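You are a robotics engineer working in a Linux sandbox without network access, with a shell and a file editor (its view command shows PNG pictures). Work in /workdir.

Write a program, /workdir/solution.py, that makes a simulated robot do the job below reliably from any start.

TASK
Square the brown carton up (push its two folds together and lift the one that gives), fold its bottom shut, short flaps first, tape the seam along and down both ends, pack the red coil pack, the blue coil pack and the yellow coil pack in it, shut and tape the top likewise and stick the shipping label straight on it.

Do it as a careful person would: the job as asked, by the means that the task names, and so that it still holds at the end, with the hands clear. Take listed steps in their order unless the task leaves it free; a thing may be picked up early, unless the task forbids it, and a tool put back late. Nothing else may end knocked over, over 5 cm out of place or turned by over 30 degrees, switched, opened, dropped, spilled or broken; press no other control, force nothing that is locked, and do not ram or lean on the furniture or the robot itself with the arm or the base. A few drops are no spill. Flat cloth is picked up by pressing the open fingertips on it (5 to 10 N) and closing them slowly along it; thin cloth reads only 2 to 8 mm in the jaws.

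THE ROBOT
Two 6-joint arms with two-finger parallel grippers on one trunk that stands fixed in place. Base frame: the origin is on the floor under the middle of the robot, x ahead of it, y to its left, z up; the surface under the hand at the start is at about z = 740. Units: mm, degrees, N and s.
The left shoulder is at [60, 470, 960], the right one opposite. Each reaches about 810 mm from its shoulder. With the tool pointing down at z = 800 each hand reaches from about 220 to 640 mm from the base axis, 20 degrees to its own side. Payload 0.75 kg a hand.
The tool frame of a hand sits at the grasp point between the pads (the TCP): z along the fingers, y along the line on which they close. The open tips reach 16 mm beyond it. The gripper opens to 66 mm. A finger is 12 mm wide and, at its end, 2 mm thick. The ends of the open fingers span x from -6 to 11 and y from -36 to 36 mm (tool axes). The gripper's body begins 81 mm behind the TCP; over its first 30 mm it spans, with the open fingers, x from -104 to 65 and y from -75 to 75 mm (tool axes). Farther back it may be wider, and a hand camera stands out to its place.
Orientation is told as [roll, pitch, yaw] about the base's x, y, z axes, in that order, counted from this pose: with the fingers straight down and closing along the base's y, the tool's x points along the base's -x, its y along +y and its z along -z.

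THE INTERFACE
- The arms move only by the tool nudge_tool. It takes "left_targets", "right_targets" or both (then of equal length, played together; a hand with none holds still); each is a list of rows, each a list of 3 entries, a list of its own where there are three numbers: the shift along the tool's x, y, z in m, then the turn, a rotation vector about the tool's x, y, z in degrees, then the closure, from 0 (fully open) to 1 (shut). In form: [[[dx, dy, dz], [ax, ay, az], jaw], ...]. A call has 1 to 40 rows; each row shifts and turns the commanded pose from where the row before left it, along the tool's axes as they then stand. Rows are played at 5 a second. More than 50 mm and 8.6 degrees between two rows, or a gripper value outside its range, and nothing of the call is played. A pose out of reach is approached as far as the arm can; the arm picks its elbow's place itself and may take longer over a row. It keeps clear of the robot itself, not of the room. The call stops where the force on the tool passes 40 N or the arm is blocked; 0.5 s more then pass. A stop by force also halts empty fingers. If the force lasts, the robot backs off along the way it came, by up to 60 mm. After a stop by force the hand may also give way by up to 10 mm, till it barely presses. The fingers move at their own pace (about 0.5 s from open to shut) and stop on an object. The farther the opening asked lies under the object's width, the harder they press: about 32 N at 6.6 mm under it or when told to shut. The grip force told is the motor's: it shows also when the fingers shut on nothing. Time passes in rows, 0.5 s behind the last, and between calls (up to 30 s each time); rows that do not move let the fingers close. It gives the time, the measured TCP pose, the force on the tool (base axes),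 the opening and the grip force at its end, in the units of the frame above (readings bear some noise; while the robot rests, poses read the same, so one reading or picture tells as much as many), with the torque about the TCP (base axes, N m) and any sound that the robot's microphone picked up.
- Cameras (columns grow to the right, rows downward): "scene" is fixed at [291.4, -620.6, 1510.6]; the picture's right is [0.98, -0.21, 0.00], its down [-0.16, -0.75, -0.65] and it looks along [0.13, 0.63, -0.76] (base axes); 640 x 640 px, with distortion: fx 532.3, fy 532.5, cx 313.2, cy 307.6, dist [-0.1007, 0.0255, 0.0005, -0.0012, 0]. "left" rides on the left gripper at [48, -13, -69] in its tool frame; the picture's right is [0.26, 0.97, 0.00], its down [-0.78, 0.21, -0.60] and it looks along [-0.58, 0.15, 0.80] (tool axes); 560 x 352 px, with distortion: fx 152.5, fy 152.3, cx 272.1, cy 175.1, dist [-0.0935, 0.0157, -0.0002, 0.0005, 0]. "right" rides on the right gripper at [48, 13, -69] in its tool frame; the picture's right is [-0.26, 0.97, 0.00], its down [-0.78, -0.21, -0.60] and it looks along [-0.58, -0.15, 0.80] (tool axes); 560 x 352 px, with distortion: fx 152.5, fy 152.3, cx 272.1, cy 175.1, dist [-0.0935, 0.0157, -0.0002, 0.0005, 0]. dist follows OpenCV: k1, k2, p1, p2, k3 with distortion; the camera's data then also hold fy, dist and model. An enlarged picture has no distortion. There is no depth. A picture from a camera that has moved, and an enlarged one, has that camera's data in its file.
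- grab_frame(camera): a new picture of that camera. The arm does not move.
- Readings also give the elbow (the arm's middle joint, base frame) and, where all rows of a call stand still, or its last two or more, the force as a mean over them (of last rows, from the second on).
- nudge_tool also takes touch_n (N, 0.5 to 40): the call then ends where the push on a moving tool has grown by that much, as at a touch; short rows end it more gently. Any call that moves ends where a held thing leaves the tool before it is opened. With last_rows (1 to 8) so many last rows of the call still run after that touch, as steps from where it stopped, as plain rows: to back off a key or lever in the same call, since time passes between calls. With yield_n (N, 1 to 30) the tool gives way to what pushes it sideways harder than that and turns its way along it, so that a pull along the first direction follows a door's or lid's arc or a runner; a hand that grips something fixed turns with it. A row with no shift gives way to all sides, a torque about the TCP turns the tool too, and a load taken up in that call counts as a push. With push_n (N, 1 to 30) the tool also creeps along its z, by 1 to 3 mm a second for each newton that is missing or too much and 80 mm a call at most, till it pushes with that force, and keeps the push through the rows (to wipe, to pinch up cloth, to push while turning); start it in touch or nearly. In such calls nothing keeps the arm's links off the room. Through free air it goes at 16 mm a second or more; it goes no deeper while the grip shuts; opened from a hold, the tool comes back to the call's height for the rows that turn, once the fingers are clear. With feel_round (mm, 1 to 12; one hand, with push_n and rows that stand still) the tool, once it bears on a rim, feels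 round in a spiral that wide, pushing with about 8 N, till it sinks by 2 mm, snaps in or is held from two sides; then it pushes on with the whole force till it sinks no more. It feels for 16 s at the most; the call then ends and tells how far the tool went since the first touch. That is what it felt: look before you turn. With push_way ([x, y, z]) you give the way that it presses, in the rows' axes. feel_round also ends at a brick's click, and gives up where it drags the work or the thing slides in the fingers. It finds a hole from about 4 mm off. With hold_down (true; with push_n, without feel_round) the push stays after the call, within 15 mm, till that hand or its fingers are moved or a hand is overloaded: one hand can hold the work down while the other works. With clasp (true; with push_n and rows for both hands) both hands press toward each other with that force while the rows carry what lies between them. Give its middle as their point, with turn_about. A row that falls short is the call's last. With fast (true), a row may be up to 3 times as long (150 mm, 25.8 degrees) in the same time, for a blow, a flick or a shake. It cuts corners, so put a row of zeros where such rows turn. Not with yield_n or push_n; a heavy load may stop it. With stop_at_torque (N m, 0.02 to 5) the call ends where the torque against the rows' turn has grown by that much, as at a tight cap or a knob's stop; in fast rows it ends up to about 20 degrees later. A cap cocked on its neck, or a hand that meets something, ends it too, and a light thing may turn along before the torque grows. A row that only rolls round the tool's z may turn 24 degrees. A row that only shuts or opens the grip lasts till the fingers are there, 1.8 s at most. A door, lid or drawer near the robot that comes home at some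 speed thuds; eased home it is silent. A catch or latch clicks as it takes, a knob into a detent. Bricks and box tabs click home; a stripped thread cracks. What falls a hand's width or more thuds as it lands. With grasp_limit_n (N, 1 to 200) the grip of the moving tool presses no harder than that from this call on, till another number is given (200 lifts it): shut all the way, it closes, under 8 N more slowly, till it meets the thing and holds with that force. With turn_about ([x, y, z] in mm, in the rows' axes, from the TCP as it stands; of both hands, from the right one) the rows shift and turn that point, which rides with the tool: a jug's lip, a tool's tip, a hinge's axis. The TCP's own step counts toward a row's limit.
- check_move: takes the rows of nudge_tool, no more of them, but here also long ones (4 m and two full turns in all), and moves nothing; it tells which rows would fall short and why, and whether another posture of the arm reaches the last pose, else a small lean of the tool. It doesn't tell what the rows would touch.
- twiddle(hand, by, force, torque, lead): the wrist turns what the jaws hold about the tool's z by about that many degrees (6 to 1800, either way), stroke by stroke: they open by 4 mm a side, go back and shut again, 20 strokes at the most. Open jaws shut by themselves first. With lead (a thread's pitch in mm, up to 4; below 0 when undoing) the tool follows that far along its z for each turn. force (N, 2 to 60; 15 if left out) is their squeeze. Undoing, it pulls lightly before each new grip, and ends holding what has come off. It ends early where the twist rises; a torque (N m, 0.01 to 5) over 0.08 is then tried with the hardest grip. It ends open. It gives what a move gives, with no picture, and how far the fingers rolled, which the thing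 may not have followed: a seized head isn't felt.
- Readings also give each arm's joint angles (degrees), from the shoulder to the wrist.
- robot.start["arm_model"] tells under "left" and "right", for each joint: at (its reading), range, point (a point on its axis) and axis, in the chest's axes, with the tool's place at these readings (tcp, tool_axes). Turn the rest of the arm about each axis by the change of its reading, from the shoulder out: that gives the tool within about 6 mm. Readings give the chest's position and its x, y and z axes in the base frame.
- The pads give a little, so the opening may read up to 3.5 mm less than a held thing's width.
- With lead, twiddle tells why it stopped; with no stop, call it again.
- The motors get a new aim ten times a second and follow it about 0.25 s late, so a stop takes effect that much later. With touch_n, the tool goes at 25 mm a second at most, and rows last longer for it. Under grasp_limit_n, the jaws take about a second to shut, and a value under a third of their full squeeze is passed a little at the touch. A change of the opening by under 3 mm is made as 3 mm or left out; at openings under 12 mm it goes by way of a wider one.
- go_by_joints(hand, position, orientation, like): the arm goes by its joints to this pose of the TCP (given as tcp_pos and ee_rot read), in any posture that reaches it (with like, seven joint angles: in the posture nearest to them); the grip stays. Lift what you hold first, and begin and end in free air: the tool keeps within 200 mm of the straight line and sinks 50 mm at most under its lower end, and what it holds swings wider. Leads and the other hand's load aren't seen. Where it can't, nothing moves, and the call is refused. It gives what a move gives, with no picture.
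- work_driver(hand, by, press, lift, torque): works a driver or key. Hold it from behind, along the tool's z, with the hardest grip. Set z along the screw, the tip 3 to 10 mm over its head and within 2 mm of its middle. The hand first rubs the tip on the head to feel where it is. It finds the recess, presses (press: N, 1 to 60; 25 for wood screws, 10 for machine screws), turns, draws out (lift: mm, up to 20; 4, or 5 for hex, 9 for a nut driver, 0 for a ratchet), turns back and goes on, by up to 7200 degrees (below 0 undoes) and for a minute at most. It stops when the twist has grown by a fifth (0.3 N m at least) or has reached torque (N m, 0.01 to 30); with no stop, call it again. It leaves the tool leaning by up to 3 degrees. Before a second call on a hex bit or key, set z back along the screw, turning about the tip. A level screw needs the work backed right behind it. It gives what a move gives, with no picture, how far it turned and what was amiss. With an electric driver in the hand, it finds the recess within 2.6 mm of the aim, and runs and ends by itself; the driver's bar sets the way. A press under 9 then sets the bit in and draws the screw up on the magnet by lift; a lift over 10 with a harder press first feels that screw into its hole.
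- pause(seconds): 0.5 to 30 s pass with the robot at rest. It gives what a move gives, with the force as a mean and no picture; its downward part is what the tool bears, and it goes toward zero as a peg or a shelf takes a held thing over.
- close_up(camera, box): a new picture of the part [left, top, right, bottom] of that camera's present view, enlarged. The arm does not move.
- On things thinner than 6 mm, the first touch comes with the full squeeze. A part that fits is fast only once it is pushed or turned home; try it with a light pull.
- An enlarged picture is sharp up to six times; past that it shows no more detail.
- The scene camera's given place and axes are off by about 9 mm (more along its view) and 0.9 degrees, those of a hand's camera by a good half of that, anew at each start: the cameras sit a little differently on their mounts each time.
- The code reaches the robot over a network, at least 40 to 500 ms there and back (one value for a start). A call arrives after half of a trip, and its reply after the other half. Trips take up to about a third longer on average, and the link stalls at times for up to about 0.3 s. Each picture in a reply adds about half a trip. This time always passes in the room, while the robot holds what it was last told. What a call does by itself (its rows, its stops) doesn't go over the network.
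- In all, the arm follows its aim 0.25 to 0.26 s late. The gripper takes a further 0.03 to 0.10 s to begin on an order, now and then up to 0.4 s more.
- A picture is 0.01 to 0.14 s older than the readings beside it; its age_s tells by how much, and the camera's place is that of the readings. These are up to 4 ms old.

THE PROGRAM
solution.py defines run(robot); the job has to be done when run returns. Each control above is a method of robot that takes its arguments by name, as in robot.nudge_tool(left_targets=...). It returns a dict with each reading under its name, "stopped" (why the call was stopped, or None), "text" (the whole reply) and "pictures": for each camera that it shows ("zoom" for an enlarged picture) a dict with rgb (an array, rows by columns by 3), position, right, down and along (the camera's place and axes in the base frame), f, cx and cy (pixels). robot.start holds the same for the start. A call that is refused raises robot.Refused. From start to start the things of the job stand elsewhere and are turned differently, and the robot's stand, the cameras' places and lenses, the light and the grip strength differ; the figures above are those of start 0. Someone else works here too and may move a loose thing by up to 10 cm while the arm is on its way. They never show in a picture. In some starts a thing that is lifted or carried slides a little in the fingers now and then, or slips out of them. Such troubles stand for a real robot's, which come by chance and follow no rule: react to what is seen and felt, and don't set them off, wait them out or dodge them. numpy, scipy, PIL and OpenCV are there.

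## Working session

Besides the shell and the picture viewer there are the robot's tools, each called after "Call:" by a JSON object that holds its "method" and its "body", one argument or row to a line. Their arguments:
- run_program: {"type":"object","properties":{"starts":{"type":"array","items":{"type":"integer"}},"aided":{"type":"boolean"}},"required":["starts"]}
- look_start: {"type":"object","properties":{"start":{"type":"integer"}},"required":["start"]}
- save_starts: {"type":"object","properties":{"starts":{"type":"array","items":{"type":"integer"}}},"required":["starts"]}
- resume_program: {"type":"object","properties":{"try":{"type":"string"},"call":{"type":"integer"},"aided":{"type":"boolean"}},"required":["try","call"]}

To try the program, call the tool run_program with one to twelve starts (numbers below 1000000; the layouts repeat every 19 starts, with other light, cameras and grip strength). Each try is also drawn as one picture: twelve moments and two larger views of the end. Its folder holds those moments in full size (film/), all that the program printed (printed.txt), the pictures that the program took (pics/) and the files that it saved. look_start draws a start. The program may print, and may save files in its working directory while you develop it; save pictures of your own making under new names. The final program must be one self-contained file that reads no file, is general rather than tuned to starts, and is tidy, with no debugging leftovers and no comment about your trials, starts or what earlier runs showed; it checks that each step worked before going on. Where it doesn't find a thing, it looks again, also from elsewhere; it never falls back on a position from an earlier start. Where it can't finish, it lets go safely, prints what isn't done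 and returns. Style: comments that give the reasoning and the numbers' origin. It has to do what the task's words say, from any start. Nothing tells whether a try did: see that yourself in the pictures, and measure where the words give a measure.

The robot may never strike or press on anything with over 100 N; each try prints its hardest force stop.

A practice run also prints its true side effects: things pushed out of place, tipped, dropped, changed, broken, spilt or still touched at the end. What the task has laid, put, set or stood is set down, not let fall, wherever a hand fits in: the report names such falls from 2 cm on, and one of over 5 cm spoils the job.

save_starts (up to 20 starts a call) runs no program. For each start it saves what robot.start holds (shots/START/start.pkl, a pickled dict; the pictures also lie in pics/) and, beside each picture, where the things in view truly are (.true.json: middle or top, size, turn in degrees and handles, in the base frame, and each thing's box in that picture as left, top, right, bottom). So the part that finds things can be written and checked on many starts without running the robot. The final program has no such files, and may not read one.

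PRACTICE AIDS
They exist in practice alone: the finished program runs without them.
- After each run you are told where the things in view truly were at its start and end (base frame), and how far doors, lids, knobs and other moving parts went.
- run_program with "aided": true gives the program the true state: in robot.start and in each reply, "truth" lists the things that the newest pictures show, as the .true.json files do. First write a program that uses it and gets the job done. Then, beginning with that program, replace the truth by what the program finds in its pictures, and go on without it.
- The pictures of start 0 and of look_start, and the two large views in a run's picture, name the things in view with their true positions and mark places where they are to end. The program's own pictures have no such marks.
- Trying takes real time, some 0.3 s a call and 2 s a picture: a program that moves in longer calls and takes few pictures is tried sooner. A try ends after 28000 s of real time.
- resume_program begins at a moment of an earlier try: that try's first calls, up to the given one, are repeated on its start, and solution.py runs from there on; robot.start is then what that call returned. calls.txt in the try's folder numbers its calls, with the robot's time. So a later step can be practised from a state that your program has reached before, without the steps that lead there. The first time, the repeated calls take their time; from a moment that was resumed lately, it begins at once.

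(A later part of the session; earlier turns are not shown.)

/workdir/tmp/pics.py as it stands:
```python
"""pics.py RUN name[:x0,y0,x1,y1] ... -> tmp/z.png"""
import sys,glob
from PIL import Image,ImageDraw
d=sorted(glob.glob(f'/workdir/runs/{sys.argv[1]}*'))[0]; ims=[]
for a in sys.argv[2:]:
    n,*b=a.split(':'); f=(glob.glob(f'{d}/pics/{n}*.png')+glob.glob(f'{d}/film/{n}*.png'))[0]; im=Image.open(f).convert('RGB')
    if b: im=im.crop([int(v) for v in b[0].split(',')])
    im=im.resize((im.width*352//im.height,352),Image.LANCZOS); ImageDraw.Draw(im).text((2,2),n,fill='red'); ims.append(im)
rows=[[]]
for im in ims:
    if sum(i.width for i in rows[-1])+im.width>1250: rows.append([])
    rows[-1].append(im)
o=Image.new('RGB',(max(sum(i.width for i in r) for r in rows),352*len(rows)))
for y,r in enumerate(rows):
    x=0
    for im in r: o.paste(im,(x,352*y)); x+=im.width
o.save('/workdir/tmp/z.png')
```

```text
truly, parts that move: brown carton left bottom flap turns from 90 (shut) to 0 (open) degrees: 0 at the start, 0 to 126.5 on the way, 89.7 at the end; brown carton front bottom flap turns from 90 (shut) to 0 (open) degrees: 0 at the start, -1.2 to 90.3 on the way, 90 at the end; brown carton left wall turns from 90 (shut) to 0 (open) degrees: 2 at the start, 2 to 135 on the way, 89.6 at the end; brown carton back bottom flap turns from 90 (shut) to 0 (open) degrees: 0 at the start, 0 to 90.3 on the way, 89.9 at the end; brown carton back wall turns from 90 (shut) to 0 (open) degrees: 178 at the start, 45 to 178 on the way, 90.4 at the end; brown carton right bottom flap turns from 90 (shut) to 0 (open) degrees: -0 at the start, -0 to 126.4 on the way, 89.7 at the end; brown carton left top flap turns from 90 (shut) to 0 (open) degrees: 0 at the start, 0 to 126.6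 on the way, 89.8 at the end; brown carton front top flap turns from 90 (shut) to 0 (open) degrees: 0 at the start, -0.3 to 90.3 on the way, 90.1 at the end
The carton is packed, taped and labelled.

start 8022: the program ran to its end; ended at 2030 s after 885 calls; force stops 1, the hardest at 40 N; side effects: none; picture: runs/128_start8022/film.png
truly, at the start (base frame, mm): brown carton middle [319.0, -75.0, 742.0], turned -90.0 degrees; red coil pack middle [311.0, 320.0, 766.0], turned -86.0 degrees; brown carton inside top [274.0, -75.0, 818.0], turned -90.0 degrees; blue coil pack middle [314.0, 232.0, 766.0], turned -89.0 degrees; yellow coil pack middle [317.0, 144.0, 766.0], turned -86.0 degrees; shipping label middle [533.0, -285.0, 815.0], turned -90.0 degrees; brown carton left wall middle [319.0, -40.0, 748.0], turned to 2.0 degrees (shut 90.0, open 0.0); brown carton left top flap middle [404.0, -40.0, 748.0], turned to 0.0 degrees (shut 90.0, open 0.0); brown carton front top flap middle [408.0, -75.0, 742.0], turned to 0.0 degrees (shut 90.0, open 0.0); grey pack tray middle [314.0, 232.0, 747.0], turned -88.0 degrees; brown carton back wall middle [319.0, -225.0, 751.0], turned to 178.0 degrees (shut 90.0, open 0.0); brown carton left bottom flap middle [234.0, -40.0, 748.0], turned to 0.0 degrees (shut 90.0, open 0.0); brown carton front bottom flap middle [230.0, -75.0, 742.0], turned to 0.0 degrees (shut 90.0, open 0.0); brown carton back top flap middle [408.0, -225.0, 751.0], turned to 0.0 degrees (shut 90.0, open 0.0); brown carton back bottom flap middle [230.0, -225.0, 751.0], turned to 0.0 degrees (shut 90.0, open 0.0); brown carton right wall middle [319.0, -260.0, 744.0], turned to 2.0 degrees (shut 90.0, open 0.0)
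truly, at the end (base frame, mm): brown carton middle [474.0, -61.0, 792.0], turned -79.0 degrees; shipping label middle [364.0, -85.0, 845.0], turned 11.0 degrees; brown carton right top flap middle [413.0, -149.0, 839.0], turned to 89.8 degrees (shut 90.0, open 0.0); brown carton right wall middle [421.0, -186.0, 792.0], turned to 89.7 degrees (shut 90.0, open 0.0); blue work shirt middle [525.0, 338.0, 784.0], its own corners (two of the hem, then the upper outer ends) [[433.0, 330.0, 743.0], [536.0, 356.0, 742.0], [445.0, 214.0, 752.0], [458.0, 397.0, 741.0]], the middle of its top edge [634.0, 307.0, 745.0], 12% lying open; label feeder middle [559.0, -285.0, 777.0], turned -90.0 degrees; brown carton back top flap middle [361.0, -85.0, 843.0], turned to 90.1 degrees (shut 90.0, open 0.0); grey pack tray middle [314.0, 232.0, 747.0], turned -88.0 degrees; brown carton front top flap middle [436.0, -69.0, 843.0], turned to 90.1 degrees (shut 90.0, open 0.0); red tape gun middle [299.0, -505.0, 769.0], turned -89.0 degrees; brown carton back wall middle [323.0, -92.0, 792.0], turned to 90.3 degrees (shut 90.0, open 0.0); grey work shirt middle [538.0, -571.0, 786.0], its own corners (two of the hem, then the upper outer ends) [[633.0, -613.0, 742.0], [604.0, -595.0, 741.0], [635.0, -531.0, 770.0], [633.0, -544.0, 744.0]], the middle of its top edge [480.0, -549.0, 820.0], 12% lying open; brown carton left top flap middle [384.0, -5.0, 839.0], turned to 89.8 degrees (shut 90.0, open 0.0); brown carton left wall middle [376.0, 33.0, 792.0], turned to 89.7 degrees (shut 90.0, open 0.0)
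truly, parts that move: brown carton left wall turns from 90 (shut) to 0 (open) degrees: 2 at the start, 2 to 135 on the way, 89.7 at the end; brown carton left top flap turns from 90 (shut) to 0 (open) degrees: 0 at the start, 0 to 127 on the way, 89.8 at the end; brown carton front top flap turns from 90 (shut) to 0 (open) degrees: 0 at the start, -1.3 to 90.3 on the way, 90.1 at the end; brown carton back wall turns from 90 (shut) to 0 (open) degrees: 178 at the start, 45 to 178 on the way, 90.3 at the end; brown carton left bottom flap turns from 90 (shut) to 0 (open) degrees: 0 at the start, 0 to 127 on the way, 89.7 at the end; brown carton front bottom flap turns from 90 (shut) to 0 (open) degrees: 0 at the start, -1.2 to 90.3 on the way, 90 at the end; brown carton back top flap turns from 90 (shut) to 0 (open) degrees: 0 at the start, -0.9 to 90.3 on the way, 90.1 at the end; brown carton back bottom flap turns from 90 (shut) to 0 (open) degrees: 0 at the start, -0.2 to 90.3 on the way, 90 at the end
tape the top: stopped in row 3 (right hand): the force on the tool passed its limit at 40 N (the readings are from after the stop); the commanded pose is now the measured one
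The carton is packed, taped and labelled.

start 8023: the program ran to its end; ended at 2107 s after 846 calls; force stops 0; side effects: yellow coil pack was let fall 2 cm into its place; picture: runs/128_start8023/film.png
truly, at the start (base frame, mm): brown carton middle [412.0, -145.0, 742.0], turned -83.0 degrees; red coil pack middle [423.0, 302.0, 766.0], turned -88.0 degrees; brown carton inside top [368.0, -151.0, 819.0], turned -83.0 degrees; blue coil pack middle [425.0, 214.0, 766.0], turned -90.0 degrees; yellow coil pack middle [426.0, 126.0, 766.0], turned -87.0 degrees; shipping label middle [618.0, -308.0, 815.0], turned -84.0 degrees; brown carton left bottom flap middle [324.0, -121.0, 749.0], turned to 0.0 degrees (shut 90.0, open 0.0); brown carton front bottom flap middle [324.0, -156.0, 742.0], turned to 0.0 degrees (shut 90.0, open 0.0); brown carton left wall middle [408.0, -110.0, 749.0], turned to 2.0 degrees (shut 90.0, open 0.0); grey pack tray middle [425.0, 214.0, 747.0], turned -89.0 degrees; brown carton left top flap middle [492.0, -99.0, 749.0], turned to 0.0 degrees (shut 90.0, open 0.0); brown carton back bottom flap middle [344.0, -305.0, 751.0], turned to 0.2 degrees (shut 90.0, open 0.0); brown carton front top flap middle [501.0, -133.0, 742.0], turned to 0.0 degrees (shut 90.0, open 0.0); brown carton back wall middle [432.0, -293.0, 751.0], turned to 178.0 degrees (shut 90.0, open 0.0); brown carton back top flap middle [520.0, -282.0, 751.0], turned to 0.0 degrees (shut 90.0, open 0.0); blue work shirt middle [626.0, 288.0, 784.0], its own corners (two of the hem, then the upper outer ends) [[533.0, 280.0, 743.0], [636.0, 305.0, 742.0], [545.0, 164.0, 752.0], [558.0, 347.0, 741.0]], the middle of its top edge [734.0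, 256.0, 745.0], 12% lying open
truly, at the end (base frame, mm): brown carton middle [455.0, -124.0, 792.0], turned -79.0 degrees; shipping label middle [345.0, -147.0, 845.0], turned 11.0 degrees; brown carton right top flap middle [393.0, -211.0, 839.0], turned to 89.8 degrees (shut 90.0, open 0.0); brown carton right wall middle [400.0, -248.0, 792.0], turned to 89.7 degrees (shut 90.0, open 0.0); brown carton back top flap middle [342.0, -146.0, 843.0], turned to 90.0 degrees (shut 90.0, open 0.0); brown carton front top flap middle [418.0, -131.0, 843.0], turned to 90.1 degrees (shut 90.0, open 0.0); brown carton back wall middle [304.0, -153.0, 792.0], turned to 90.3 degrees (shut 90.0, open 0.0); grey pack tray middle [425.0, 214.0, 747.0], turned -89.0 degrees; brown carton left top flap middle [366.0, -66.0, 839.0], turned to 89.8 degrees (shut 90.0, open 0.0); blue work shirt middle [626.0, 288.0, 784.0], its own corners (two of the hem, then the upper outer ends) [[533.0, 280.0, 743.0], [636.0, 305.0, 742.0], [545.0, 164.0, 752.0], [558.0, 347.0, 741.0]], the middle of its top edge [734.0, 256.0, 745.0], 12% lying open; label feeder middle [644.0, -305.0, 777.0], turned -84.0 degrees; red tape gun middle [353.0, -566.0, 769.0], turned -87.0 degrees; brown carton left wall middle [359.0, -28.0, 792.0], turned to 89.7 degrees (shut 90.0, open 0.0)
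truly, parts that move: brown carton left bottom flap turns from 90 (shut) to 0 (open) degrees: 0 at the start, 0 to 126.7 on the way, 89.7 at the end; brown carton front bottom flap turns from 90 (shut) to 0 (open) degrees: 0 at the start, -1.3 to 90.3 on the way, 90 at the end; brown carton left wall turns from 90 (shut) to 0 (open) degrees: 2 at the start, 2 to 135 on the way, 89.7 at the end; brown carton left top flap turns from 90 (shut) to 0 (open) degrees: 0 at the start, 0 to 126.9 on the way, 89.8 at the end; brown carton back bottom flap turns from 90 (shut) to 0 (open) degrees: 0.2 at the start, 0.2 to 90.3 on the way, 90 at the end; brown carton front top flap turns from 90 (shut) to 0 (open) degrees: 0 at the start, -1.2 to 90.3 on the way, 90.1 at the end; brown carton back wall turns from 90 (shut) to 0 (open) degrees: 178 at the start, 45 to 178 on the way, 90.3 at the end; brown carton back top flap turns from 90 (shut) to 0 (open) degrees: 0 at the start, -1.5 to 90.3 on the way, 90 at the end
square the carton up: the fingers slipped off the fold
pack the yellow pack: stopped in row 5 (left hand): the held thing left the tool; the commanded pose is now the measured one
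pack the yellow pack: stopped in row 5 (left hand): the held thing left the tool; the commanded pose is now the measured one
The carton is packed, taped and labelled.

start 8024: the program ran to its end; ended at 1640 s after 771 calls; force stops 0; side effects: none; picture: runs/128_start8024/film.png
truly, at the start (base frame, mm): brown carton middle [421.0, -83.0, 742.0], turned -80.0 degrees; red coil pack middle [442.0, 303.0, 766.0], turned -91.0 degrees; brown carton inside top [377.0, -91.0, 818.0], turned -80.0 degrees; blue coil pack middle [438.0, 215.0, 766.0], turned -93.0 degrees; yellow coil pack middle [435.0, 127.0, 766.0], turned -90.0 degrees; shipping label middle [673.0, -364.0, 815.0], turned -72.0 degrees; brown carton back bottom flap middle [361.0, -246.0, 751.0], turned to 0.0 degrees (shut 90.0, open 0.0); brown carton back wall middle [448.0, -230.0, 751.0], turned to 178.0 degrees (shut 90.0, open 0.0); grey pack tray middle [438.0, 215.0, 747.0], turned -92.0 degrees; brown carton front bottom flap middle [334.0, -99.0, 742.0], turned to 0.0 degrees (shut 90.0, open 0.0); brown carton left bottom flap middle [331.0, -64.0, 748.0], turned to 0.0 degrees (shut 90.0, open 0.0); brown carton left wall middle [414.0, -48.0, 748.0], turned to 2.0 degrees (shut 90.0, open 0.0); brown carton back top flap middle [535.0, -214.0, 751.0], turned to 0.0 degrees (shut 90.0, open 0.0); brown carton front top flap middle [508.0, -67.0, 742.0], turned to 0.0 degrees (shut 90.0, open 0.0); brown carton left top flap middle [498.0, -33.0, 748.0], turned to 0.0 degrees (shut 90.0, open 0.0); blue work shirt middle [676.0, 238.0, 784.0], its own corners (two of the hem, then the upper outer ends) [[583.0, 230.0, 743.0], [686.0, 255.0, 742.0], [595.0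, 114.0, 752.0], [608.0, 297.0, 741.0]], the middle of its top edge [784.0, 206.0, 745.0], 12% lying open
truly, at the end (base frame, mm): brown carton middle [484.0, -128.0, 792.0], turned -41.0 degrees; shipping label middle [413.0, -211.0, 845.0], turned 49.0 degrees; brown carton back top flap middle [409.0, -215.0, 843.0], turned to 90.2 degrees (shut 90.0, open 0.0); brown carton right top flap middle [490.0, -234.0, 839.0], turned to 89.9 degrees (shut 90.0, open 0.0); brown carton back wall middle [384.0, -244.0, 792.0], turned to 90.4 degrees (shut 90.0, open 0.0); brown carton front top flap middle [459.0, -156.0, 843.0], turned to 90.2 degrees (shut 90.0, open 0.0); brown carton left top flap middle [378.0, -138.0, 839.0], turned to 89.9 degrees (shut 90.0, open 0.0); grey pack tray middle [438.0, 215.0, 747.0], turned -93.0 degrees; brown carton left wall middle [349.0, -113.0, 792.0], turned to 89.6 degrees (shut 90.0, open 0.0); blue work shirt middle [676.0, 238.0, 784.0], its own corners (two of the hem, then the upper outer ends) [[583.0, 230.0, 743.0], [686.0, 255.0, 742.0], [595.0, 114.0, 752.0], [608.0, 297.0, 741.0]], the middle of its top edge [784.0, 206.0, 745.0], 12% lying open; label feeder middle [698.0, -356.0, 777.0], turned -72.0 degrees; red tape gun middle [437.0, -601.0, 769.0], turned -100.0 degrees
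truly, parts that move: brown carton back bottom flap turns from 90 (shut) to 0 (open) degrees: 0 at the start, 0 to 90.3 on the way, 90 at the end; brown carton back wall turns from 90 (shut) to 0 (open) degrees: 178 at the start, 45 to 178 on the way, 90.4 at the end; brown carton front bottom flap turns from 90 (shut) to 0 (open) degrees: 0 at the start, -1.2 to 90.3 on the way, 90 at the end; brown carton left bottom flap turns from 90 (shut) to 0 (open) degrees: 0 at the start, 0 to 126.9 on the way, 89.7 at the end; brown carton left wall turns from 90 (shut) to 0 (open) degrees: 2 at the start, 2 to 135 on the way, 89.6 at the end; brown carton back top flap turns from 90 (shut) to 0 (open) degrees: 0 at the start, -1.5 to 90.3 on the way, 90.2 at the end; brown carton front top flap turns from 90 (shut) to 0 (open) degrees: 0 at the start, -0.7 to 90.3 on the way, 90.2 at the end; brown carton left top flap turns from 90 (shut) to 0 (open) degrees: 0 at the start, 0 to 126.7 on the way, 89.9 at the end
The carton is packed, taped and labelled.

start 8025: the program ran to its end; ended at 1787 s after 869 calls; force stops 0; side effects: none; picture: runs/128_start8025/film.png
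truly, at the start (base frame, mm): red coil pack middle [399.0, 278.0, 766.0], turned -89.0 degrees; brown carton inside top [374.0, -125.0, 818.0], turned -90.0 degrees; blue coil pack middle [399.0, 190.0, 766.0], turned -91.0 degrees; yellow coil pack middle [399.0, 102.0, 766.0], turned -88.0 degrees; shipping label middle [633.0, -335.0, 815.0], turned -90.0 degrees; grey pack tray middle [399.0, 190.0, 747.0], turned -90.0 degrees; brown carton front bottom flap middle [330.0, -125.0, 742.0], turned to 0.0 degrees (shut 90.0, open 0.0); brown carton left bottom flap middle [334.0, -90.0, 748.0], turned to 0.0 degrees (shut 90.0, open 0.0); brown carton back bottom flap middle [330.0, -275.0, 751.0], turned to 0.0 degrees (shut 90.0, open 0.0); brown carton left wall middle [419.0, -90.0, 748.0], turned to 2.0 degrees (shut 90.0, open 0.0); brown carton back wall middle [419.0, -275.0, 751.0], turned to 178.0 degrees (shut 90.0, open 0.0); brown carton right bottom flap middle [334.0, -310.0, 744.0], turned to -0.0 degrees (shut 90.0, open 0.0); brown carton right wall middle [419.0, -310.0, 744.0], turned to 2.0 degrees (shut 90.0, open 0.0); brown carton left top flap middle [504.0, -90.0, 748.0], turned to 0.0 degrees (shut 90.0, open 0.0); brown carton front top flap middle [508.0, -125.0, 742.0], turned to 0.0 degrees (shut 90.0, open 0.0); brown carton back top flap middle [508.0, -275.0, 751.0], turned to 0.0 degrees (shut 90.0, open 0.0)
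truly, at the end (base frame, mm): brown carton middle [465.0, -129.0, 792.0], turned -80.0 degrees; shipping label middle [354.0, -149.0, 845.0], turned 10.0 degrees; brown carton right top flap middle [402.0, -215.0, 839.0], turned to 89.9 degrees (shut 90.0, open 0.0); brown carton right wall middle [408.0, -253.0, 792.0], turned to 89.6 degrees (shut 90.0, open 0.0); brown carton back top flap middle [351.0, -150.0, 843.0], turned to 90.2 degrees (shut 90.0, open 0.0); brown carton front top flap middle [427.0, -135.0, 843.0], turned to 90.2 degrees (shut 90.0, open 0.0); brown carton back wall middle [313.0, -156.0, 792.0], turned to 90.4 degrees (shut 90.0, open 0.0); grey pack tray middle [399.0, 190.0, 747.0], turned -90.0 degrees; brown carton left top flap middle [376.0, -70.0, 839.0], turned to 89.9 degrees (shut 90.0, open 0.0); blue work shirt middle [626.0, 288.0, 784.0], its own corners (two of the hem, then the upper outer ends) [[533.0, 280.0, 743.0], [636.0, 305.0, 742.0], [545.0, 164.0, 752.0], [558.0, 347.0, 741.0]], the middle of its top edge [734.0, 256.0, 745.0], 12% lying open; red tape gun middle [396.0, -557.0, 769.0], turned -91.0 degrees; label feeder middle [659.0, -335.0, 777.0], turned -90.0 degrees; brown carton left wall middle [370.0, -32.0, 792.0], turned to 89.6 degrees (shut 90.0, open 0.0)
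truly, parts that move: brown carton front bottom flap turns from 90 (shut) to 0 (open) degrees: 0 at the start, -1.2 to 90.4 on the way, 90 at the end; brown carton left bottom flap turns from 90 (shut) to 0 (open) degrees: 0 at the start, 0 to 126.1 on the way, 89.7 at the end; brown carton back bottom flap turns from 90 (shut) to 0 (open) degrees: 0 at the start, -0.5 to 90.3 on the way, 90 at the end; brown carton left wall turns from 90 (shut) to 0 (open) degrees: 2 at the start, 2 to 135 on the way, 89.6 at the end; brown carton back wall turns from 90 (shut) to 0 (open) degrees: 178 at the start, 45 to 178 on the way, 90.4 at the end; brown carton right bottom flap turns from 90 (shut) to 0 (open) degrees: -0 at the start, -0 to 126.2 on the way, 89.7 at the end; brown carton right wall turns from 90 (shut) to 0 (open) degrees: 2 at the start, 2 to 135 on the way, 89.6 at the end; brown carton left top flap turns from 90 (shut) to 0 (open) degrees: 0 at the start, 0 to 126.2 on the way, 89.9 at the end
pack the blue pack: the fingers missed the blue pack
The carton is packed, taped and labelled.

start 8026: the program ran to its end; ended at 1211 s after 513 calls; force stops 0; side effects: none; picture: runs/128_start8026/film.png
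truly, at the start (base frame, mm): red coil pack middle [438.0, 366.0, 766.0], turned -88.0 degrees; brown carton inside top [393.0, -47.0, 819.0], turned -108.0 degrees; blue coil pack middle [439.0, 278.0, 766.0], turned -90.0 degrees; yellow coil pack middle [439.0, 190.0, 766.0], turned -87.0 degrees; shipping label middle [621.0, -232.0, 815.0], turned -60.0 degrees; brown carton back bottom flap middle [305.0, -176.0, 751.0], turned to 0.0 degrees (shut 90.0, open 0.0); brown carton front bottom flap middle [351.0, -33.0, 742.0], turned to 0.0 degrees (shut 90.0, open 0.0); brown carton back wall middle [390.0, -203.0, 751.0], turned to 178.0 degrees (shut 90.0, open 0.0); brown carton left bottom flap middle [366.0, -1.0, 749.0], turned to 0.0 degrees (shut 90.0, open 0.0); brown carton left wall middle [446.0, -27.0, 749.0], turned to 2.0 degrees (shut 90.0, open 0.0); grey pack tray middle [439.0, 278.0, 747.0], turned -89.0 degrees; brown carton back top flap middle [474.0, -231.0, 751.0], turned to 0.0 degrees (shut 90.0, open 0.0); brown carton front top flap middle [520.0, -88.0, 742.0], turned to 0.0 degrees (shut 90.0, open 0.0); brown carton left top flap middle [527.0, -53.0, 749.0], turned to 0.0 degrees (shut 90.0, open 0.0); label feeder middle [643.0, -219.0, 777.0], turned -60.0 degrees; blue work shirt middle [626.0, 388.0, 784.0], its own corners (two of the hem, then the upper outer ends) [[533.0, 380.0, 743.0], [636.0, 405.0, 742.0], [545.0, 264.0, 752.0], [558.0, 447.0, 741.0]], the middle of its top edge [734.0, 356.0, 745.0], 12% lying open
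truly, at the end (base frame, mm): brown carton middle [256.0, -189.0, 866.0], turned -43.0 degrees; red coil pack middle [438.0, 366.0, 766.0], turned -88.0 degrees; brown carton inside top [308.0, -133.0, 911.0], turned -43.0 degrees; blue coil pack middle [439.0, 278.0, 766.0], turned -90.0 degrees; yellow coil pack middle [439.0, 190.0, 766.0], turned -87.0 degrees; shipping label middle [621.0, -232.0, 815.0], turned -60.0 degrees; brown carton right bottom flap middle [364.0, -184.0, 913.0], turned to 89.6 degrees (shut 90.0, open 0.0); brown carton right wall middle [391.0, -210.0, 866.0], turned to 88.7 degrees (shut 90.0, open 0.0); brown carton front bottom flap middle [282.0, -161.0, 918.0], turned to 89.4 degrees (shut 90.0, open 0.0); brown carton back bottom flap middle [337.0, -107.0, 918.0], turned to 87.9 degrees (shut 90.0, open 0.0); brown carton right top flap middle [391.0, -211.0, 782.0], turned to 0.0 degrees (shut 90.0, open 0.0); brown carton back wall middle [363.0, -79.0, 866.0], turned to 91.3 degrees (shut 90.0, open 0.0); brown carton left bottom flap middle [255.0, -85.0, 913.0], turned to 89.7 degrees (shut 90.0, open 0.0); grey pack tray middle [439.0, 278.0, 747.0], turned -89.0 degrees; brown carton front top flap middle [256.0, -189.0, 778.0], turned to -0.2 degrees (shut 90.0, open 0.0); red tape gun middle [343.0, -523.0, 769.0], turned -51.0 degrees
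truly, parts that move: brown carton back bottom flap turns from 90 (shut) to 0 (open) degrees: 0 at the start, 0 to 90.3 on the way, 87.9 at the end; brown carton front bottom flap turns from 90 (shut) to 0 (open) degrees: 0 at the start, -1.2 to 90.4 on the way, 89.4 at the end; brown carton back wall turns from 90 (shut) to 0 (open) degrees: 178 at the start, 45 to 178 on the way, 91.3 at the end; brown carton left bottom flap turns from 90 (shut) to 0 (open) degrees: 0 at the start, 0 to 127.4 on the way, 89.7 at the end; brown carton left wall turns from 90 (shut) to 0 (open) degrees: 2 at the start, 2 to 135 on the way, 88.7 at the end; brown carton back top flap turns from 90 (shut) to 0 (open) degrees: 0 at the start, -0.8 to 3.3 on the way, 1.8 at the end; brown carton front top flap turns from 90 (shut) to 0 (open) degrees: 0 at the start, -0.8 to 2.1 on the way, -0.2 at the end; brown carton left top flap turns from 90 (shut) to 0 (open) degrees: 0 at the start, 0 to 0.4 on the way, 0.2 at the end
tape the bottom: the tape does not cover the seam and both ends
tape the bottom: the right arm does not reach the work
tape the bottom: the right arm does not reach the work
tape the bottom: the right arm does not reach the work
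tape the bottom: the right arm does not reach the work
Not done: tape the bottom; lay it on its side; stand it upright; pack the red pack; pack the blue pack; pack the yellow pack; fold the top's short flaps; fold the top's long flaps; tape the top; put the gun back; stick the label on; take the hands away

start 8028: the program ran to its end; ended at 1629 s after 768 calls; force stops 1, the hardest at 40 N; side effects: blue coil pack was let fall 2 cm into its place; picture: runs/128_start8028/film.png
truly, at the start (base frame, mm): brown carton middle [345.0, -81.0, 742.0], turned -100.0 degrees; red coil pack middle [384.0, 187.0, 766.0], turned 95.0 degrees; brown carton inside top [301.0, -74.0, 818.0], turned -100.0 degrees; blue coil pack middle [378.0, 275.0, 766.0], turned 93.0 degrees; yellow coil pack middle [372.0, 362.0, 766.0], turned 96.0 degrees; shipping label middle [551.0, -265.0, 815.0], turned -111.0 degrees; brown carton left wall middle [351.0, -46.0, 748.0], turned to 2.0 degrees (shut 90.0, open 0.0); brown carton left bottom flap middle [267.0, -32.0, 748.0], turned to 0.0 degrees (shut 90.0, open 0.0); brown carton front bottom flap middle [258.0, -66.0, 742.0], turned to 0.0 degrees (shut 90.0, open 0.0); brown carton left top flap middle [435.0, -61.0, 748.0], turned to 0.0 degrees (shut 90.0, open 0.0); brown carton back wall middle [320.0, -229.0, 751.0], turned to 178.0 degrees (shut 90.0, open 0.0); brown carton front top flap middle [433.0, -96.0, 742.0], turned to 0.0 degrees (shut 90.0, open 0.0); brown carton back bottom flap middle [232.0, -214.0, 751.0], turned to 0.0 degrees (shut 90.0, open 0.0); brown carton back top flap middle [408.0, -244.0, 751.0], turned to 0.0 degrees (shut 90.0, open 0.0); grey pack tray middle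 [378.0, 275.0, 747.0], turned 94.0 degrees; label feeder middle [575.0, -274.0, 777.0], turned -111.0 degrees
truly, at the end (base frame, mm): brown carton middle [418.0, -11.0, 792.0], turned -80.0 degrees; shipping label middle [310.0, -29.0, 845.0], turned 8.0 degrees; grey pack tray middle [378.0, 275.0, 747.0], turned 94.0 degrees; brown carton right top flap middle [355.0, -97.0, 839.0], turned to 89.8 degrees (shut 90.0, open 0.0); blue work shirt middle [576.0, 338.0, 784.0], its own corners (two of the hem, then the upper outer ends) [[483.0, 330.0, 743.0], [586.0, 355.0, 742.0], [495.0, 214.0, 752.0], [508.0, 397.0, 741.0]], the middle of its top edge [684.0, 306.0, 745.0], 12% lying open; brown carton right wall middle [361.0, -134.0, 792.0], turned to 89.7 degrees (shut 90.0, open 0.0); label feeder middle [575.0, -274.0, 777.0], turned -111.0 degrees; brown carton left top flap middle [330.0, 48.0, 839.0], turned to 89.8 degrees (shut 90.0, open 0.0); brown carton left wall middle [323.0, 86.0, 792.0], turned to 89.7 degrees (shut 90.0, open 0.0); red tape gun middle [331.0, -543.0, 769.0], turned -80.0 degrees; brown carton back top flap middle [304.0, -31.0, 843.0], turned to 90.1 degrees (shut 90.0, open 0.0); brown carton front top flap middle [381.0, -17.0, 843.0], turned to 90.1 degrees (shut 90.0, open 0.0); grey work shirt middle [588.0, -571.0, 786.0], its own corners (two of the hem, then the upper outer ends) [[683.0, -613.0, 742.0], [654.0, -595.0, 741.0], [685.0, -532.0, 770.0], [683.0, -544.0, 744.0]], the middle of its top edge [530.0, -549.0, 820.0], 12% lying open; brown carton back wall middle [267.0, -38.0, 792.0], turned to 90.3 degrees (shut 90.0, open 0.0)
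truly, parts that move: brown carton left wall turns from 90 (shut) to 0 (open) degrees: 2 at the start, 2 to 135 on the way, 89.7 at the end; brown carton left bottom flap turns from 90 (shut) to 0 (open) degrees: 0 at the start, 0 to 126.7 on the way, 89.7 at the end; brown carton front bottom flap turns from 90 (shut) to 0 (open) degrees: 0 at the start, -1.2 to 90.4 on the way, 90 at the end; brown carton left top flap turns from 90 (shut) to 0 (open) degrees: 0 at the start, 0 to 126.4 on the way, 89.8 at the end; brown carton back wall turns from 90 (shut) to 0 (open) degrees: 178 at the start, 45 to 178 on the way, 90.3 at the end; brown carton front top flap turns from 90 (shut) to 0 (open) degrees: 0 at the start, -1 to 90.3 on the way, 90.1 at the end; brown carton back bottom flap turns from 90 (shut) to 0 (open) degrees: 0 at the start, 0 to 90.3 on the way, 90 at the end; brown carton back top flap turns from 90 (shut) to 0 (open) degrees: 0 at the start, -1.1 to 90.3 on the way, 90.1 at the end
tape the top: stopped in row 3 (right hand): the force on the tool passed its limit at 40 N (the readings are from after the stop); the commanded pose is now the measured one
The carton is packed, taped and labelled.

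start 8029: the program ran to its end; ended at 1663 s after 769 calls; force stops 0; side effects: none; picture: runs/128_start8029/film.png
truly, at the start (base frame, mm): brown carton middle [376.0, -105.0, 742.0], turned -84.0 degrees; red coil pack middle [312.0, 331.0, 766.0], turned -74.0 degrees; brown carton inside top [331.0, -110.0, 818.0], turned -84.0 degrees; blue coil pack middle [334.0, 246.0, 766.0], turned -76.0 degrees; yellow coil pack middle [356.0, 161.0, 766.0], turned -73.0 degrees; shipping label middle [560.0, -290.0, 815.0], turned -83.0 degrees; grey pack tray middle [334.0, 246.0, 747.0], turned -75.0 degrees; brown carton front bottom flap middle [287.0, -115.0, 742.0], turned to 0.0 degrees (shut 90.0, open 0.0); brown carton left bottom flap middle [287.0, -79.0, 748.0], turned to 0.0 degrees (shut 90.0, open 0.0); brown carton left wall middle [372.0, -70.0, 748.0], turned to 2.0 degrees (shut 90.0, open 0.0); brown carton back bottom flap middle [304.0, -264.0, 751.0], turned to 0.0 degrees (shut 90.0, open 0.0); brown carton back wall middle [393.0, -254.0, 751.0], turned to 178.0 degrees (shut 90.0, open 0.0); brown carton left top flap middle [456.0, -60.0, 748.0], turned to 0.0 degrees (shut 90.0, open 0.0); brown carton front top flap middle [464.0, -95.0, 742.0], turned to 0.0 degrees (shut 90.0, open 0.0); brown carton back top flap middle [481.0, -244.0, 751.0], turned to 0.0 degrees (shut 90.0, open 0.0); blue work shirt middle [576.0, 338.0, 784.0], its own corners (two of the hem, then the upper outer ends) [[483.0, 330.0, 743.0], [586.0, 355.0, 742.0], [495.0, 214.0, 752.0], [508.0, 397.0, 741.0]], the middle of its top edge [684.0, 306.0, 745.0], 12% lying open
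truly, at the end (base frame, mm): brown carton middle [413.0, -115.0, 792.0], turned -88.0 degrees; shipping label middle [301.0, -119.0, 845.0], turned 2.0 degrees; brown carton right top flap middle [339.0, -192.0, 839.0], turned to 89.8 degrees (shut 90.0, open 0.0); brown carton right wall middle [340.0, -230.0, 792.0], turned to 89.7 degrees (shut 90.0, open 0.0); brown carton front top flap middle [375.0, -117.0, 843.0], turned to 90.1 degrees (shut 90.0, open 0.0); brown carton back top flap middle [297.0, -121.0, 843.0], turned to 90.1 degrees (shut 90.0, open 0.0); blue work shirt middle [576.0, 338.0, 784.0], its own corners (two of the hem, then the upper outer ends) [[483.0, 330.0, 743.0], [586.0, 355.0, 742.0], [495.0, 214.0, 752.0], [508.0, 397.0, 741.0]], the middle of its top edge [684.0, 306.0, 745.0], 12% lying open; grey pack tray middle [334.0, 246.0, 747.0], turned -75.0 degrees; label feeder middle [585.0, -287.0, 777.0], turned -83.0 degrees; brown carton left top flap middle [333.0, -45.0, 839.0], turned to 89.8 degrees (shut 90.0, open 0.0); brown carton back wall middle [259.0, -122.0, 792.0], turned to 90.3 degrees (shut 90.0, open 0.0); red tape gun middle [394.0, -529.0, 769.0], turned -91.0 degrees; grey work shirt middle [588.0, -571.0, 786.0], its own corners (two of the hem, then the upper outer ends) [[683.0, -613.0, 742.0], [654.0, -595.0, 741.0], [685.0, -532.0, 770.0], [683.0, -544.0, 744.0]], the middle of its top edge [530.0, -549.0, 820.0], 12% lying open; brown carton left wall middle [331.0, -7.0, 792.0], turned to 89.7 degrees (shut 90.0, open 0.0)
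truly, parts that move: brown carton front bottom flap turns from 90 (shut) to 0 (open) degrees: 0 at the start, -1.3 to 90.3 on the way, 90 at the end; brown carton left bottom flap turns from 90 (shut) to 0 (open) degrees: 0 at the start, 0 to 126.8 on the way, 89.7 at the end; brown carton left wall turns from 90 (shut) to 0 (open) degrees: 2 at the start, 2 to 135 on the way, 89.7 at the end; brown carton back bottom flap turns from 90 (shut) to 0 (open) degrees: 0 at the start, -0.5 to 90.3 on the way, 90 at the end; brown carton back wall turns from 90 (shut) to 0 (open) degrees: 178 at the start, 45 to 178 on the way, 90.3 at the end; brown carton left top flap turns from 90 (shut) to 0 (open) degrees: 0 at the start, 0 to 126.7 on the way, 89.8 at the end; brown carton front top flap turns from 90 (shut) to 0 (open) degrees: 0 at the start, -1 to 90.3 on the way, 90.1 at the end; brown carton back top flap turns from 90 (shut) to 0 (open) degrees: 0 at the start, -0.6 to 90.3 on the way, 90.1 at the end
The carton is packed, taped and labelled.

start 8032: the program ran to its end; ended at 1680 s after 811 calls; force stops 0; side effects: none; picture: runs/128_start8032/film.png
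truly, at the start (base frame, mm): brown carton middle [472.0, -173.0, 742.0], turned -104.0 degrees; red coil pack middle [475.0, 210.0, 766.0], turned -95.0 degrees; brown carton inside top [429.0, -163.0, 818.0], turned -104.0 degrees; blue coil pack middle [465.0, 122.0, 766.0], turned -97.0 degrees; yellow coil pack middle [455.0, 35.0, 766.0], turned -94.0 degrees; shipping label middle [682.0, -325.0, 815.0], turned -75.0 degrees; brown carton back wall middle [437.0, -319.0, 751.0], turned to 178.0 degrees (shut 90.0, open 0.0); brown carton back bottom flap middle [351.0, -298.0, 751.0], turned to 0.0 degrees (shut 90.0, open 0.0); brown carton front bottom flap middle [386.0, -152.0, 742.0], turned to 0.0 degrees (shut 90.0, open 0.0); brown carton left wall middle [481.0, -139.0, 748.0], turned to 2.0 degrees (shut 90.0, open 0.0); brown carton left bottom flap middle [398.0, -119.0, 748.0], turned to 0.0 degrees (shut 90.0, open 0.0); brown carton back top flap middle [523.0, -340.0, 751.0], turned to 0.0 degrees (shut 90.0, open 0.0); brown carton front top flap middle [559.0, -194.0, 742.0], turned to 0.0 degrees (shut 90.0, open 0.0); brown carton left top flap middle [563.0, -159.0, 748.0], turned to 0.0 degrees (shut 90.0, open 0.0); grey pack tray middle [465.0, 122.0, 747.0], turned -96.0 degrees; label feeder middle [708.0, -318.0, 777.0], turned -75.0 degrees
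truly, at the end (base frame, mm): shipping label middle [396.0, -204.0, 845.0], turned 22.0 degrees; brown carton right top flap middle [455.0, -262.0, 839.0], turned to 89.9 degrees (shut 90.0, open 0.0); brown carton back top flap middle [391.0, -209.0, 843.0], turned to 90.1 degrees (shut 90.0, open 0.0); brown carton front top flap middle [462.0, -179.0, 843.0], turned to 90.2 degrees (shut 90.0, open 0.0); brown carton back wall middle [356.0, -224.0, 792.0], turned to 90.4 degrees (shut 90.0, open 0.0); brown carton left top flap middle [399.0, -126.0, 839.0], turned to 89.8 degrees (shut 90.0, open 0.0); brown carton left wall middle [384.0, -91.0, 792.0], turned to 89.6 degrees (shut 90.0, open 0.0); grey pack tray middle [465.0, 122.0, 747.0], turned -96.0 degrees; blue work shirt middle [676.0, 238.0, 784.0], its own corners (two of the hem, then the upper outer ends) [[583.0, 230.0, 743.0], [686.0, 255.0, 742.0], [595.0, 114.0, 752.0], [608.0, 297.0, 741.0]], the middle of its top edge [784.0, 206.0, 745.0], 12% lying open; label feeder middle [708.0, -318.0, 777.0], turned -75.0 degrees; red tape gun middle [481.0, -616.0, 769.0], turned -84.0 degrees
truly, parts that move: brown carton back wall turns from 90 (shut) to 0 (open) degrees: 178 at the start, 45 to 178 on the way, 90.4 at the end; brown carton back bottom flap turns from 90 (shut) to 0 (open) degrees: 0 at the start, -0.2 to 90.3 on the way, 90 at the end; brown carton front bottom flap turns from 90 (shut) to 0 (open) degrees: 0 at the start, -1.7 to 90.4 on the way, 90 at the end; brown carton left wall turns from 90 (shut) to 0 (open) degrees: 2 at the start, 2 to 135 on the way, 89.6 at the end; brown carton left bottom flap turns from 90 (shut) to 0 (open) degrees: 0 at the start, 0 to 126.5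 on the way, 89.7 at the end; brown carton back top flap turns from 90 (shut) to 0 (open) degrees: 0 at the start, -1.5 to 90.4 on the way, 90.1 at the end; brown carton front top flap turns from 90 (shut) to 0 (open) degrees: 0 at the start, -0.7 to 90.3 on the way, 90.2 at the end; brown carton left top flap turns from 90 (shut) to 0 (open) degrees: 0 at the start, 0 to 126.4 on the way, 89.8 at the end
The carton is packed, taped and labelled.

start 8035: the program ran to its end; ended at 1767 s after 791 calls; force stops 0; side effects: yellow coil pack was let fall 2 cm into its place; picture: runs/128_start8035/film.png
truly, at the start (base frame, mm): brown carton middle [369.0, -75.0, 742.0], turned -90.0 degrees; red coil pack middle [349.0, 328.0, 766.0], turned -89.0 degrees; brown carton inside top [324.0, -75.0, 818.0], turned -90.0 degrees; blue coil pack middle [349.0, 240.0, 766.0], turned -91.0 degrees; yellow coil pack middle [349.0, 152.0, 766.0], turned -88.0 degrees; shipping label middle [583.0, -285.0, 815.0], turned -90.0 degrees; grey pack tray middle [349.0, 240.0, 747.0], turned -90.0 degrees; brown carton left bottom flap middle [284.0, -40.0, 748.0], turned to 0.0 degrees (shut 90.0, open 0.0); brown carton front bottom flap middle [280.0, -75.0, 742.0], turned to 0.0 degrees (shut 90.0, open 0.0); brown carton left wall middle [369.0, -40.0, 748.0], turned to 2.0 degrees (shut 90.0, open 0.0); blue work shirt middle [576.0, 338.0, 784.0], its own corners (two of the hem, then the upper outer ends) [[483.0, 330.0, 743.0], [586.0, 355.0, 742.0], [495.0, 214.0, 752.0], [508.0, 397.0, 741.0]], the middle of its top edge [684.0, 306.0, 745.0], 12% lying open; brown carton back bottom flap middle [280.0, -225.0, 751.0], turned to 0.0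 degrees (shut 90.0, open 0.0); brown carton back wall middle [369.0, -225.0, 751.0], turned to 178.0 degrees (shut 90.0, open 0.0); brown carton right bottom flap middle [284.0, -260.0, 744.0], turned to -0.0 degrees (shut 90.0, open 0.0); brown carton left top flap middle [454.0, -40.0, 748.0], turned to 0.0 degrees (shut 90.0, open 0.0); brown carton right wall middle [369.0, -260.0, 744.0], turned to 2.0 degrees (shut 90.0, open 0.0)
truly, at the end (base frame, mm): brown carton middle [434.0, -86.0, 792.0], turned -79.0 degrees; shipping label middle [321.0, -104.0, 845.0], turned 11.0 degrees; brown carton right top flap middle [372.0, -173.0, 839.0], turned to 89.8 degrees (shut 90.0, open 0.0); brown carton right wall middle [380.0, -211.0, 792.0], turned to 89.7 degrees (shut 90.0, open 0.0); brown carton back top flap middle [321.0, -109.0, 843.0], turned to 90.1 degrees (shut 90.0, open 0.0); brown carton front top flap middle [396.0, -93.0, 843.0], turned to 90.1 degrees (shut 90.0, open 0.0); blue work shirt middle [576.0, 338.0, 784.0], its own corners (two of the hem, then the upper outer ends) [[483.0, 330.0, 743.0], [586.0, 355.0, 742.0], [495.0, 214.0, 752.0], [508.0, 397.0, 741.0]], the middle of its top edge [684.0, 306.0, 745.0], 12% lying open; grey pack tray middle [349.0, 240.0, 747.0], turned -90.0 degrees; label feeder middle [609.0, -285.0, 777.0], turned -90.0 degrees; brown carton back wall middle [283.0, -116.0, 792.0], turned to 90.3 degrees (shut 90.0, open 0.0); red tape gun middle [350.0, -506.0, 769.0], turned -89.0 degrees; brown carton left top flap middle [345.0, -29.0, 839.0], turned to 89.8 degrees (shut 90.0, open 0.0); grey work shirt middle [588.0, -571.0, 786.0], its own corners (two of the hem, then the upper outer ends) [[683.0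, -613.0, 742.0], [654.0, -595.0, 741.0], [685.0, -532.0, 770.0], [683.0, -544.0, 744.0]], the middle of its top edge [530.0, -549.0, 820.0], 12% lying open; brown carton left wall middle [337.0, 9.0, 792.0], turned to 89.7 degrees (shut 90.0, open 0.0)
truly, parts that move: brown carton left bottom flap turns from 90 (shut) to 0 (open) degrees: 0 at the start, 0 to 126.7 on the way, 89.7 at the end; brown carton front bottom flap turns from 90 (shut) to 0 (open) degrees: 0 at the start, -1.3 to 90.4 on the way, 90 at the end; brown carton left wall turns from 90 (shut) to 0 (open) degrees: 2 at the start, 2 to 135 on the way, 89.7 at the end; brown carton back bottom flap turns from 90 (shut) to 0 (open) degrees: 0 at the start, 0 to 90.3 on the way, 90 at the end; brown carton back wall turns from 90 (shut) to 0 (open) degrees: 178 at the start, 45 to 178 on the way, 90.3 at the end; brown carton right bottom flap turns from 90 (shut) to 0 (open) degrees: -0 at the start, -0 to 126.2 on the way, 89.7 at the end; brown carton left top flap turns from 90 (shut) to 0 (open) degrees: 0 at the start, 0 to 126.4 on the way, 89.8 at the end; brown carton right wall turns from 90 (shut) to 0 (open) degrees: 2 at the start, 2 to 135 on the way, 89.7 at the end
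The carton is packed, taped and labelled.
```

```bash
cd /workdir; cat tmp/pc.py; ls runs/128_start8026; tail -150 runs/128_start8026/calls.txt | cut -c1-150 | head -170
```

```text
"""pc.py RUNDIR call[:box].. : pictures by call number (nearest earlier)"""
import sys,subprocess,os
sys.path.insert(0,'/workdir/tmp')
calls=[l.split() for l in open(f'/workdir/runs/{sys.argv[1]}/calls.txt') if l[0].isdigit()]
frames=[int(c[0]) for c in calls if c[-1]=='grab_frame']
pics=sorted(f for f in os.listdir(f'/workdir/runs/{sys.argv[1]}/pics') if f.endswith('.png') and not f.startswith('000'))
args=[]
for a in sys.argv[2:]:
    n,*b=a.split(':'); i=max(i for i,f in enumerate(frames) if f<=int(n)); args.append(':'.join([pics[i][:-4],*b])); print(frames[i],pics[i])
subprocess.run(['python3','/workdir/tmp/pics.py',sys.argv[1],*args])
calls.txt
film
film.png
pics
printed.txt
solution.py
364 875.2 s nudge_tool
365 875.4 s grab_frame
366 876.7 s nudge_tool
367 885.4 s nudge_tool
368 887.1 s nudge_tool
369 887.4 s grab_frame
370 887.7 s grab_frame
371 889.4 s nudge_tool
372 891.0 s nudge_tool
373 892.9 s nudge_tool
374 893.1 s grab_frame
375 897.0 s nudge_tool
376 899.7 s nudge_tool
377 899.9 s grab_frame
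378 902.2 s nudge_tool
379 902.4 s grab_frame
380 903.9 s nudge_tool
381 909.2 s nudge_tool
382 910.1 s go_by_joints
383 915.5 s nudge_tool
384 916.4 s go_by_joints
385 917.9 s nudge_tool
386 922.4 s nudge_tool
387 922.7 s grab_frame
388 925.9 s nudge_tool
389 926.1 s grab_frame
390 930.0 s nudge_tool
391 930.1 s grab_frame
392 936.9 s nudge_tool
393 938.0 s nudge_tool
394 938.2 s grab_frame
395 940.4 s nudge_tool
396 942.1 s nudge_tool
397 948.2 s nudge_tool
398 950.3 s nudge_tool
399 952.0 s nudge_tool
400 953.7 s nudge_tool
401 953.9 s grab_frame
402 964.7 s nudge_tool
403 967.5 s nudge_tool
404 967.7 s grab_frame
405 969.0 s nudge_tool
406 972.0 s nudge_tool
407 972.2 s grab_frame
408 972.5 s grab_frame
409 974.0 s nudge_tool
410 975.6 s nudge_tool
411 977.5 s nudge_tool
412 977.7 s grab_frame
413 981.6 s nudge_tool
414 984.3 s nudge_tool
415 984.5 s grab_frame
416 986.0 s nudge_tool
417 991.4 s nudge_tool
418 992.3 s go_by_joints
419 997.6 s nudge_tool
420 998.5 s go_by_joints
421 1000.1 s nudge_tool
422 1004.8 s nudge_tool
423 1005.0 s grab_frame
424 1008.2 s nudge_tool
425 1008.4 s grab_frame
426 1012.3 s nudge_tool
427 1012.4 s grab_frame
428 1019.2 s nudge_tool
429 1020.3 s nudge_tool
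430 1020.5 s grab_frame
431 1022.7 s nudge_tool
432 1024.4 s nudge_tool
433 1030.5 s nudge_tool
434 1032.6 s nudge_tool
435 1034.3 s nudge_tool
436 1036.1 s nudge_tool
437 1036.3 s grab_frame
438 1046.8 s nudge_tool
439 1049.7 s nudge_tool
440 1049.9 s grab_frame
441 1051.2 s nudge_tool
442 1054.1 s nudge_tool
443 1054.3 s grab_frame
444 1054.8 s grab_frame
445 1056.2 s nudge_tool
446 1057.9 s nudge_tool
447 1059.8 s nudge_tool
448 1060.0 s grab_frame
449 1063.8 s nudge_tool
450 1066.5 s nudge_tool
451 1066.7 s grab_frame
452 1069.0 s nudge_tool
453 1069.2 s grab_frame
454 1070.7 s nudge_tool
455 1076.1 s nudge_tool
456 1077.0 s go_by_joints
457 1082.3 s nudge_tool
458 1083.3 s go_by_joints
459 1084.8 s nudge_tool
460 1089.3 s nudge_tool
461 1089.5 s grab_frame
462 1092.8 s nudge_tool
463 1093.0 s grab_frame
464 1096.8 s nudge_tool
465 1097.0 s grab_frame
466 1103.8 s nudge_tool
467 1104.9 s nudge_tool
468 1105.1 s grab_frame
469 1107.2 s nudge_tool
470 1108.9 s nudge_tool
471 1115.0 s nudge_tool
472 1117.2 s nudge_tool
473 1118.9 s nudge_tool
474 1120.5 s nudge_tool
475 1120.7 s grab_frame
476 1131.3 s nudge_tool
477 1134.2 s nudge_tool
478 1134.4 s grab_frame
479 1135.7 s nudge_tool
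480 1138.6 s nudge_tool
481 1138.8 s grab_frame
482 1139.1 s grab_frame
483 1140.6 s nudge_tool
484 1142.3 s nudge_tool
485 1144.3 s nudge_tool
486 1144.5 s grab_frame
487 1148.3 s nudge_tool
488 1151.0 s nudge_tool
489 1151.2 s grab_frame
490 1152.8 s nudge_tool
491 1158.1 s nudge_tool
492 1159.1 s go_by_joints
493 1164.4 s nudge_tool
494 1165.3 s go_by_joints
495 1166.8 s nudge_tool
496 1171.4 s nudge_tool
497 1171.6 s grab_frame
498 1174.8 s nudge_tool
499 1175.0 s grab_frame
500 1179.0 s nudge_tool
501 1179.1 s grab_frame
502 1185.9 s nudge_tool
503 1187.1 s nudge_tool
504 1187.3 s grab_frame
505 1189.4 s nudge_tool
506 1191.1 s nudge_tool
507 1197.2 s nudge_tool
508 1199.3 s nudge_tool
509 1201.0 s nudge_tool
510 1202.7 s nudge_tool
511 1202.9 s grab_frame
512 1204.1 s nudge_tool
513 1210.9 s nudge_tool
```

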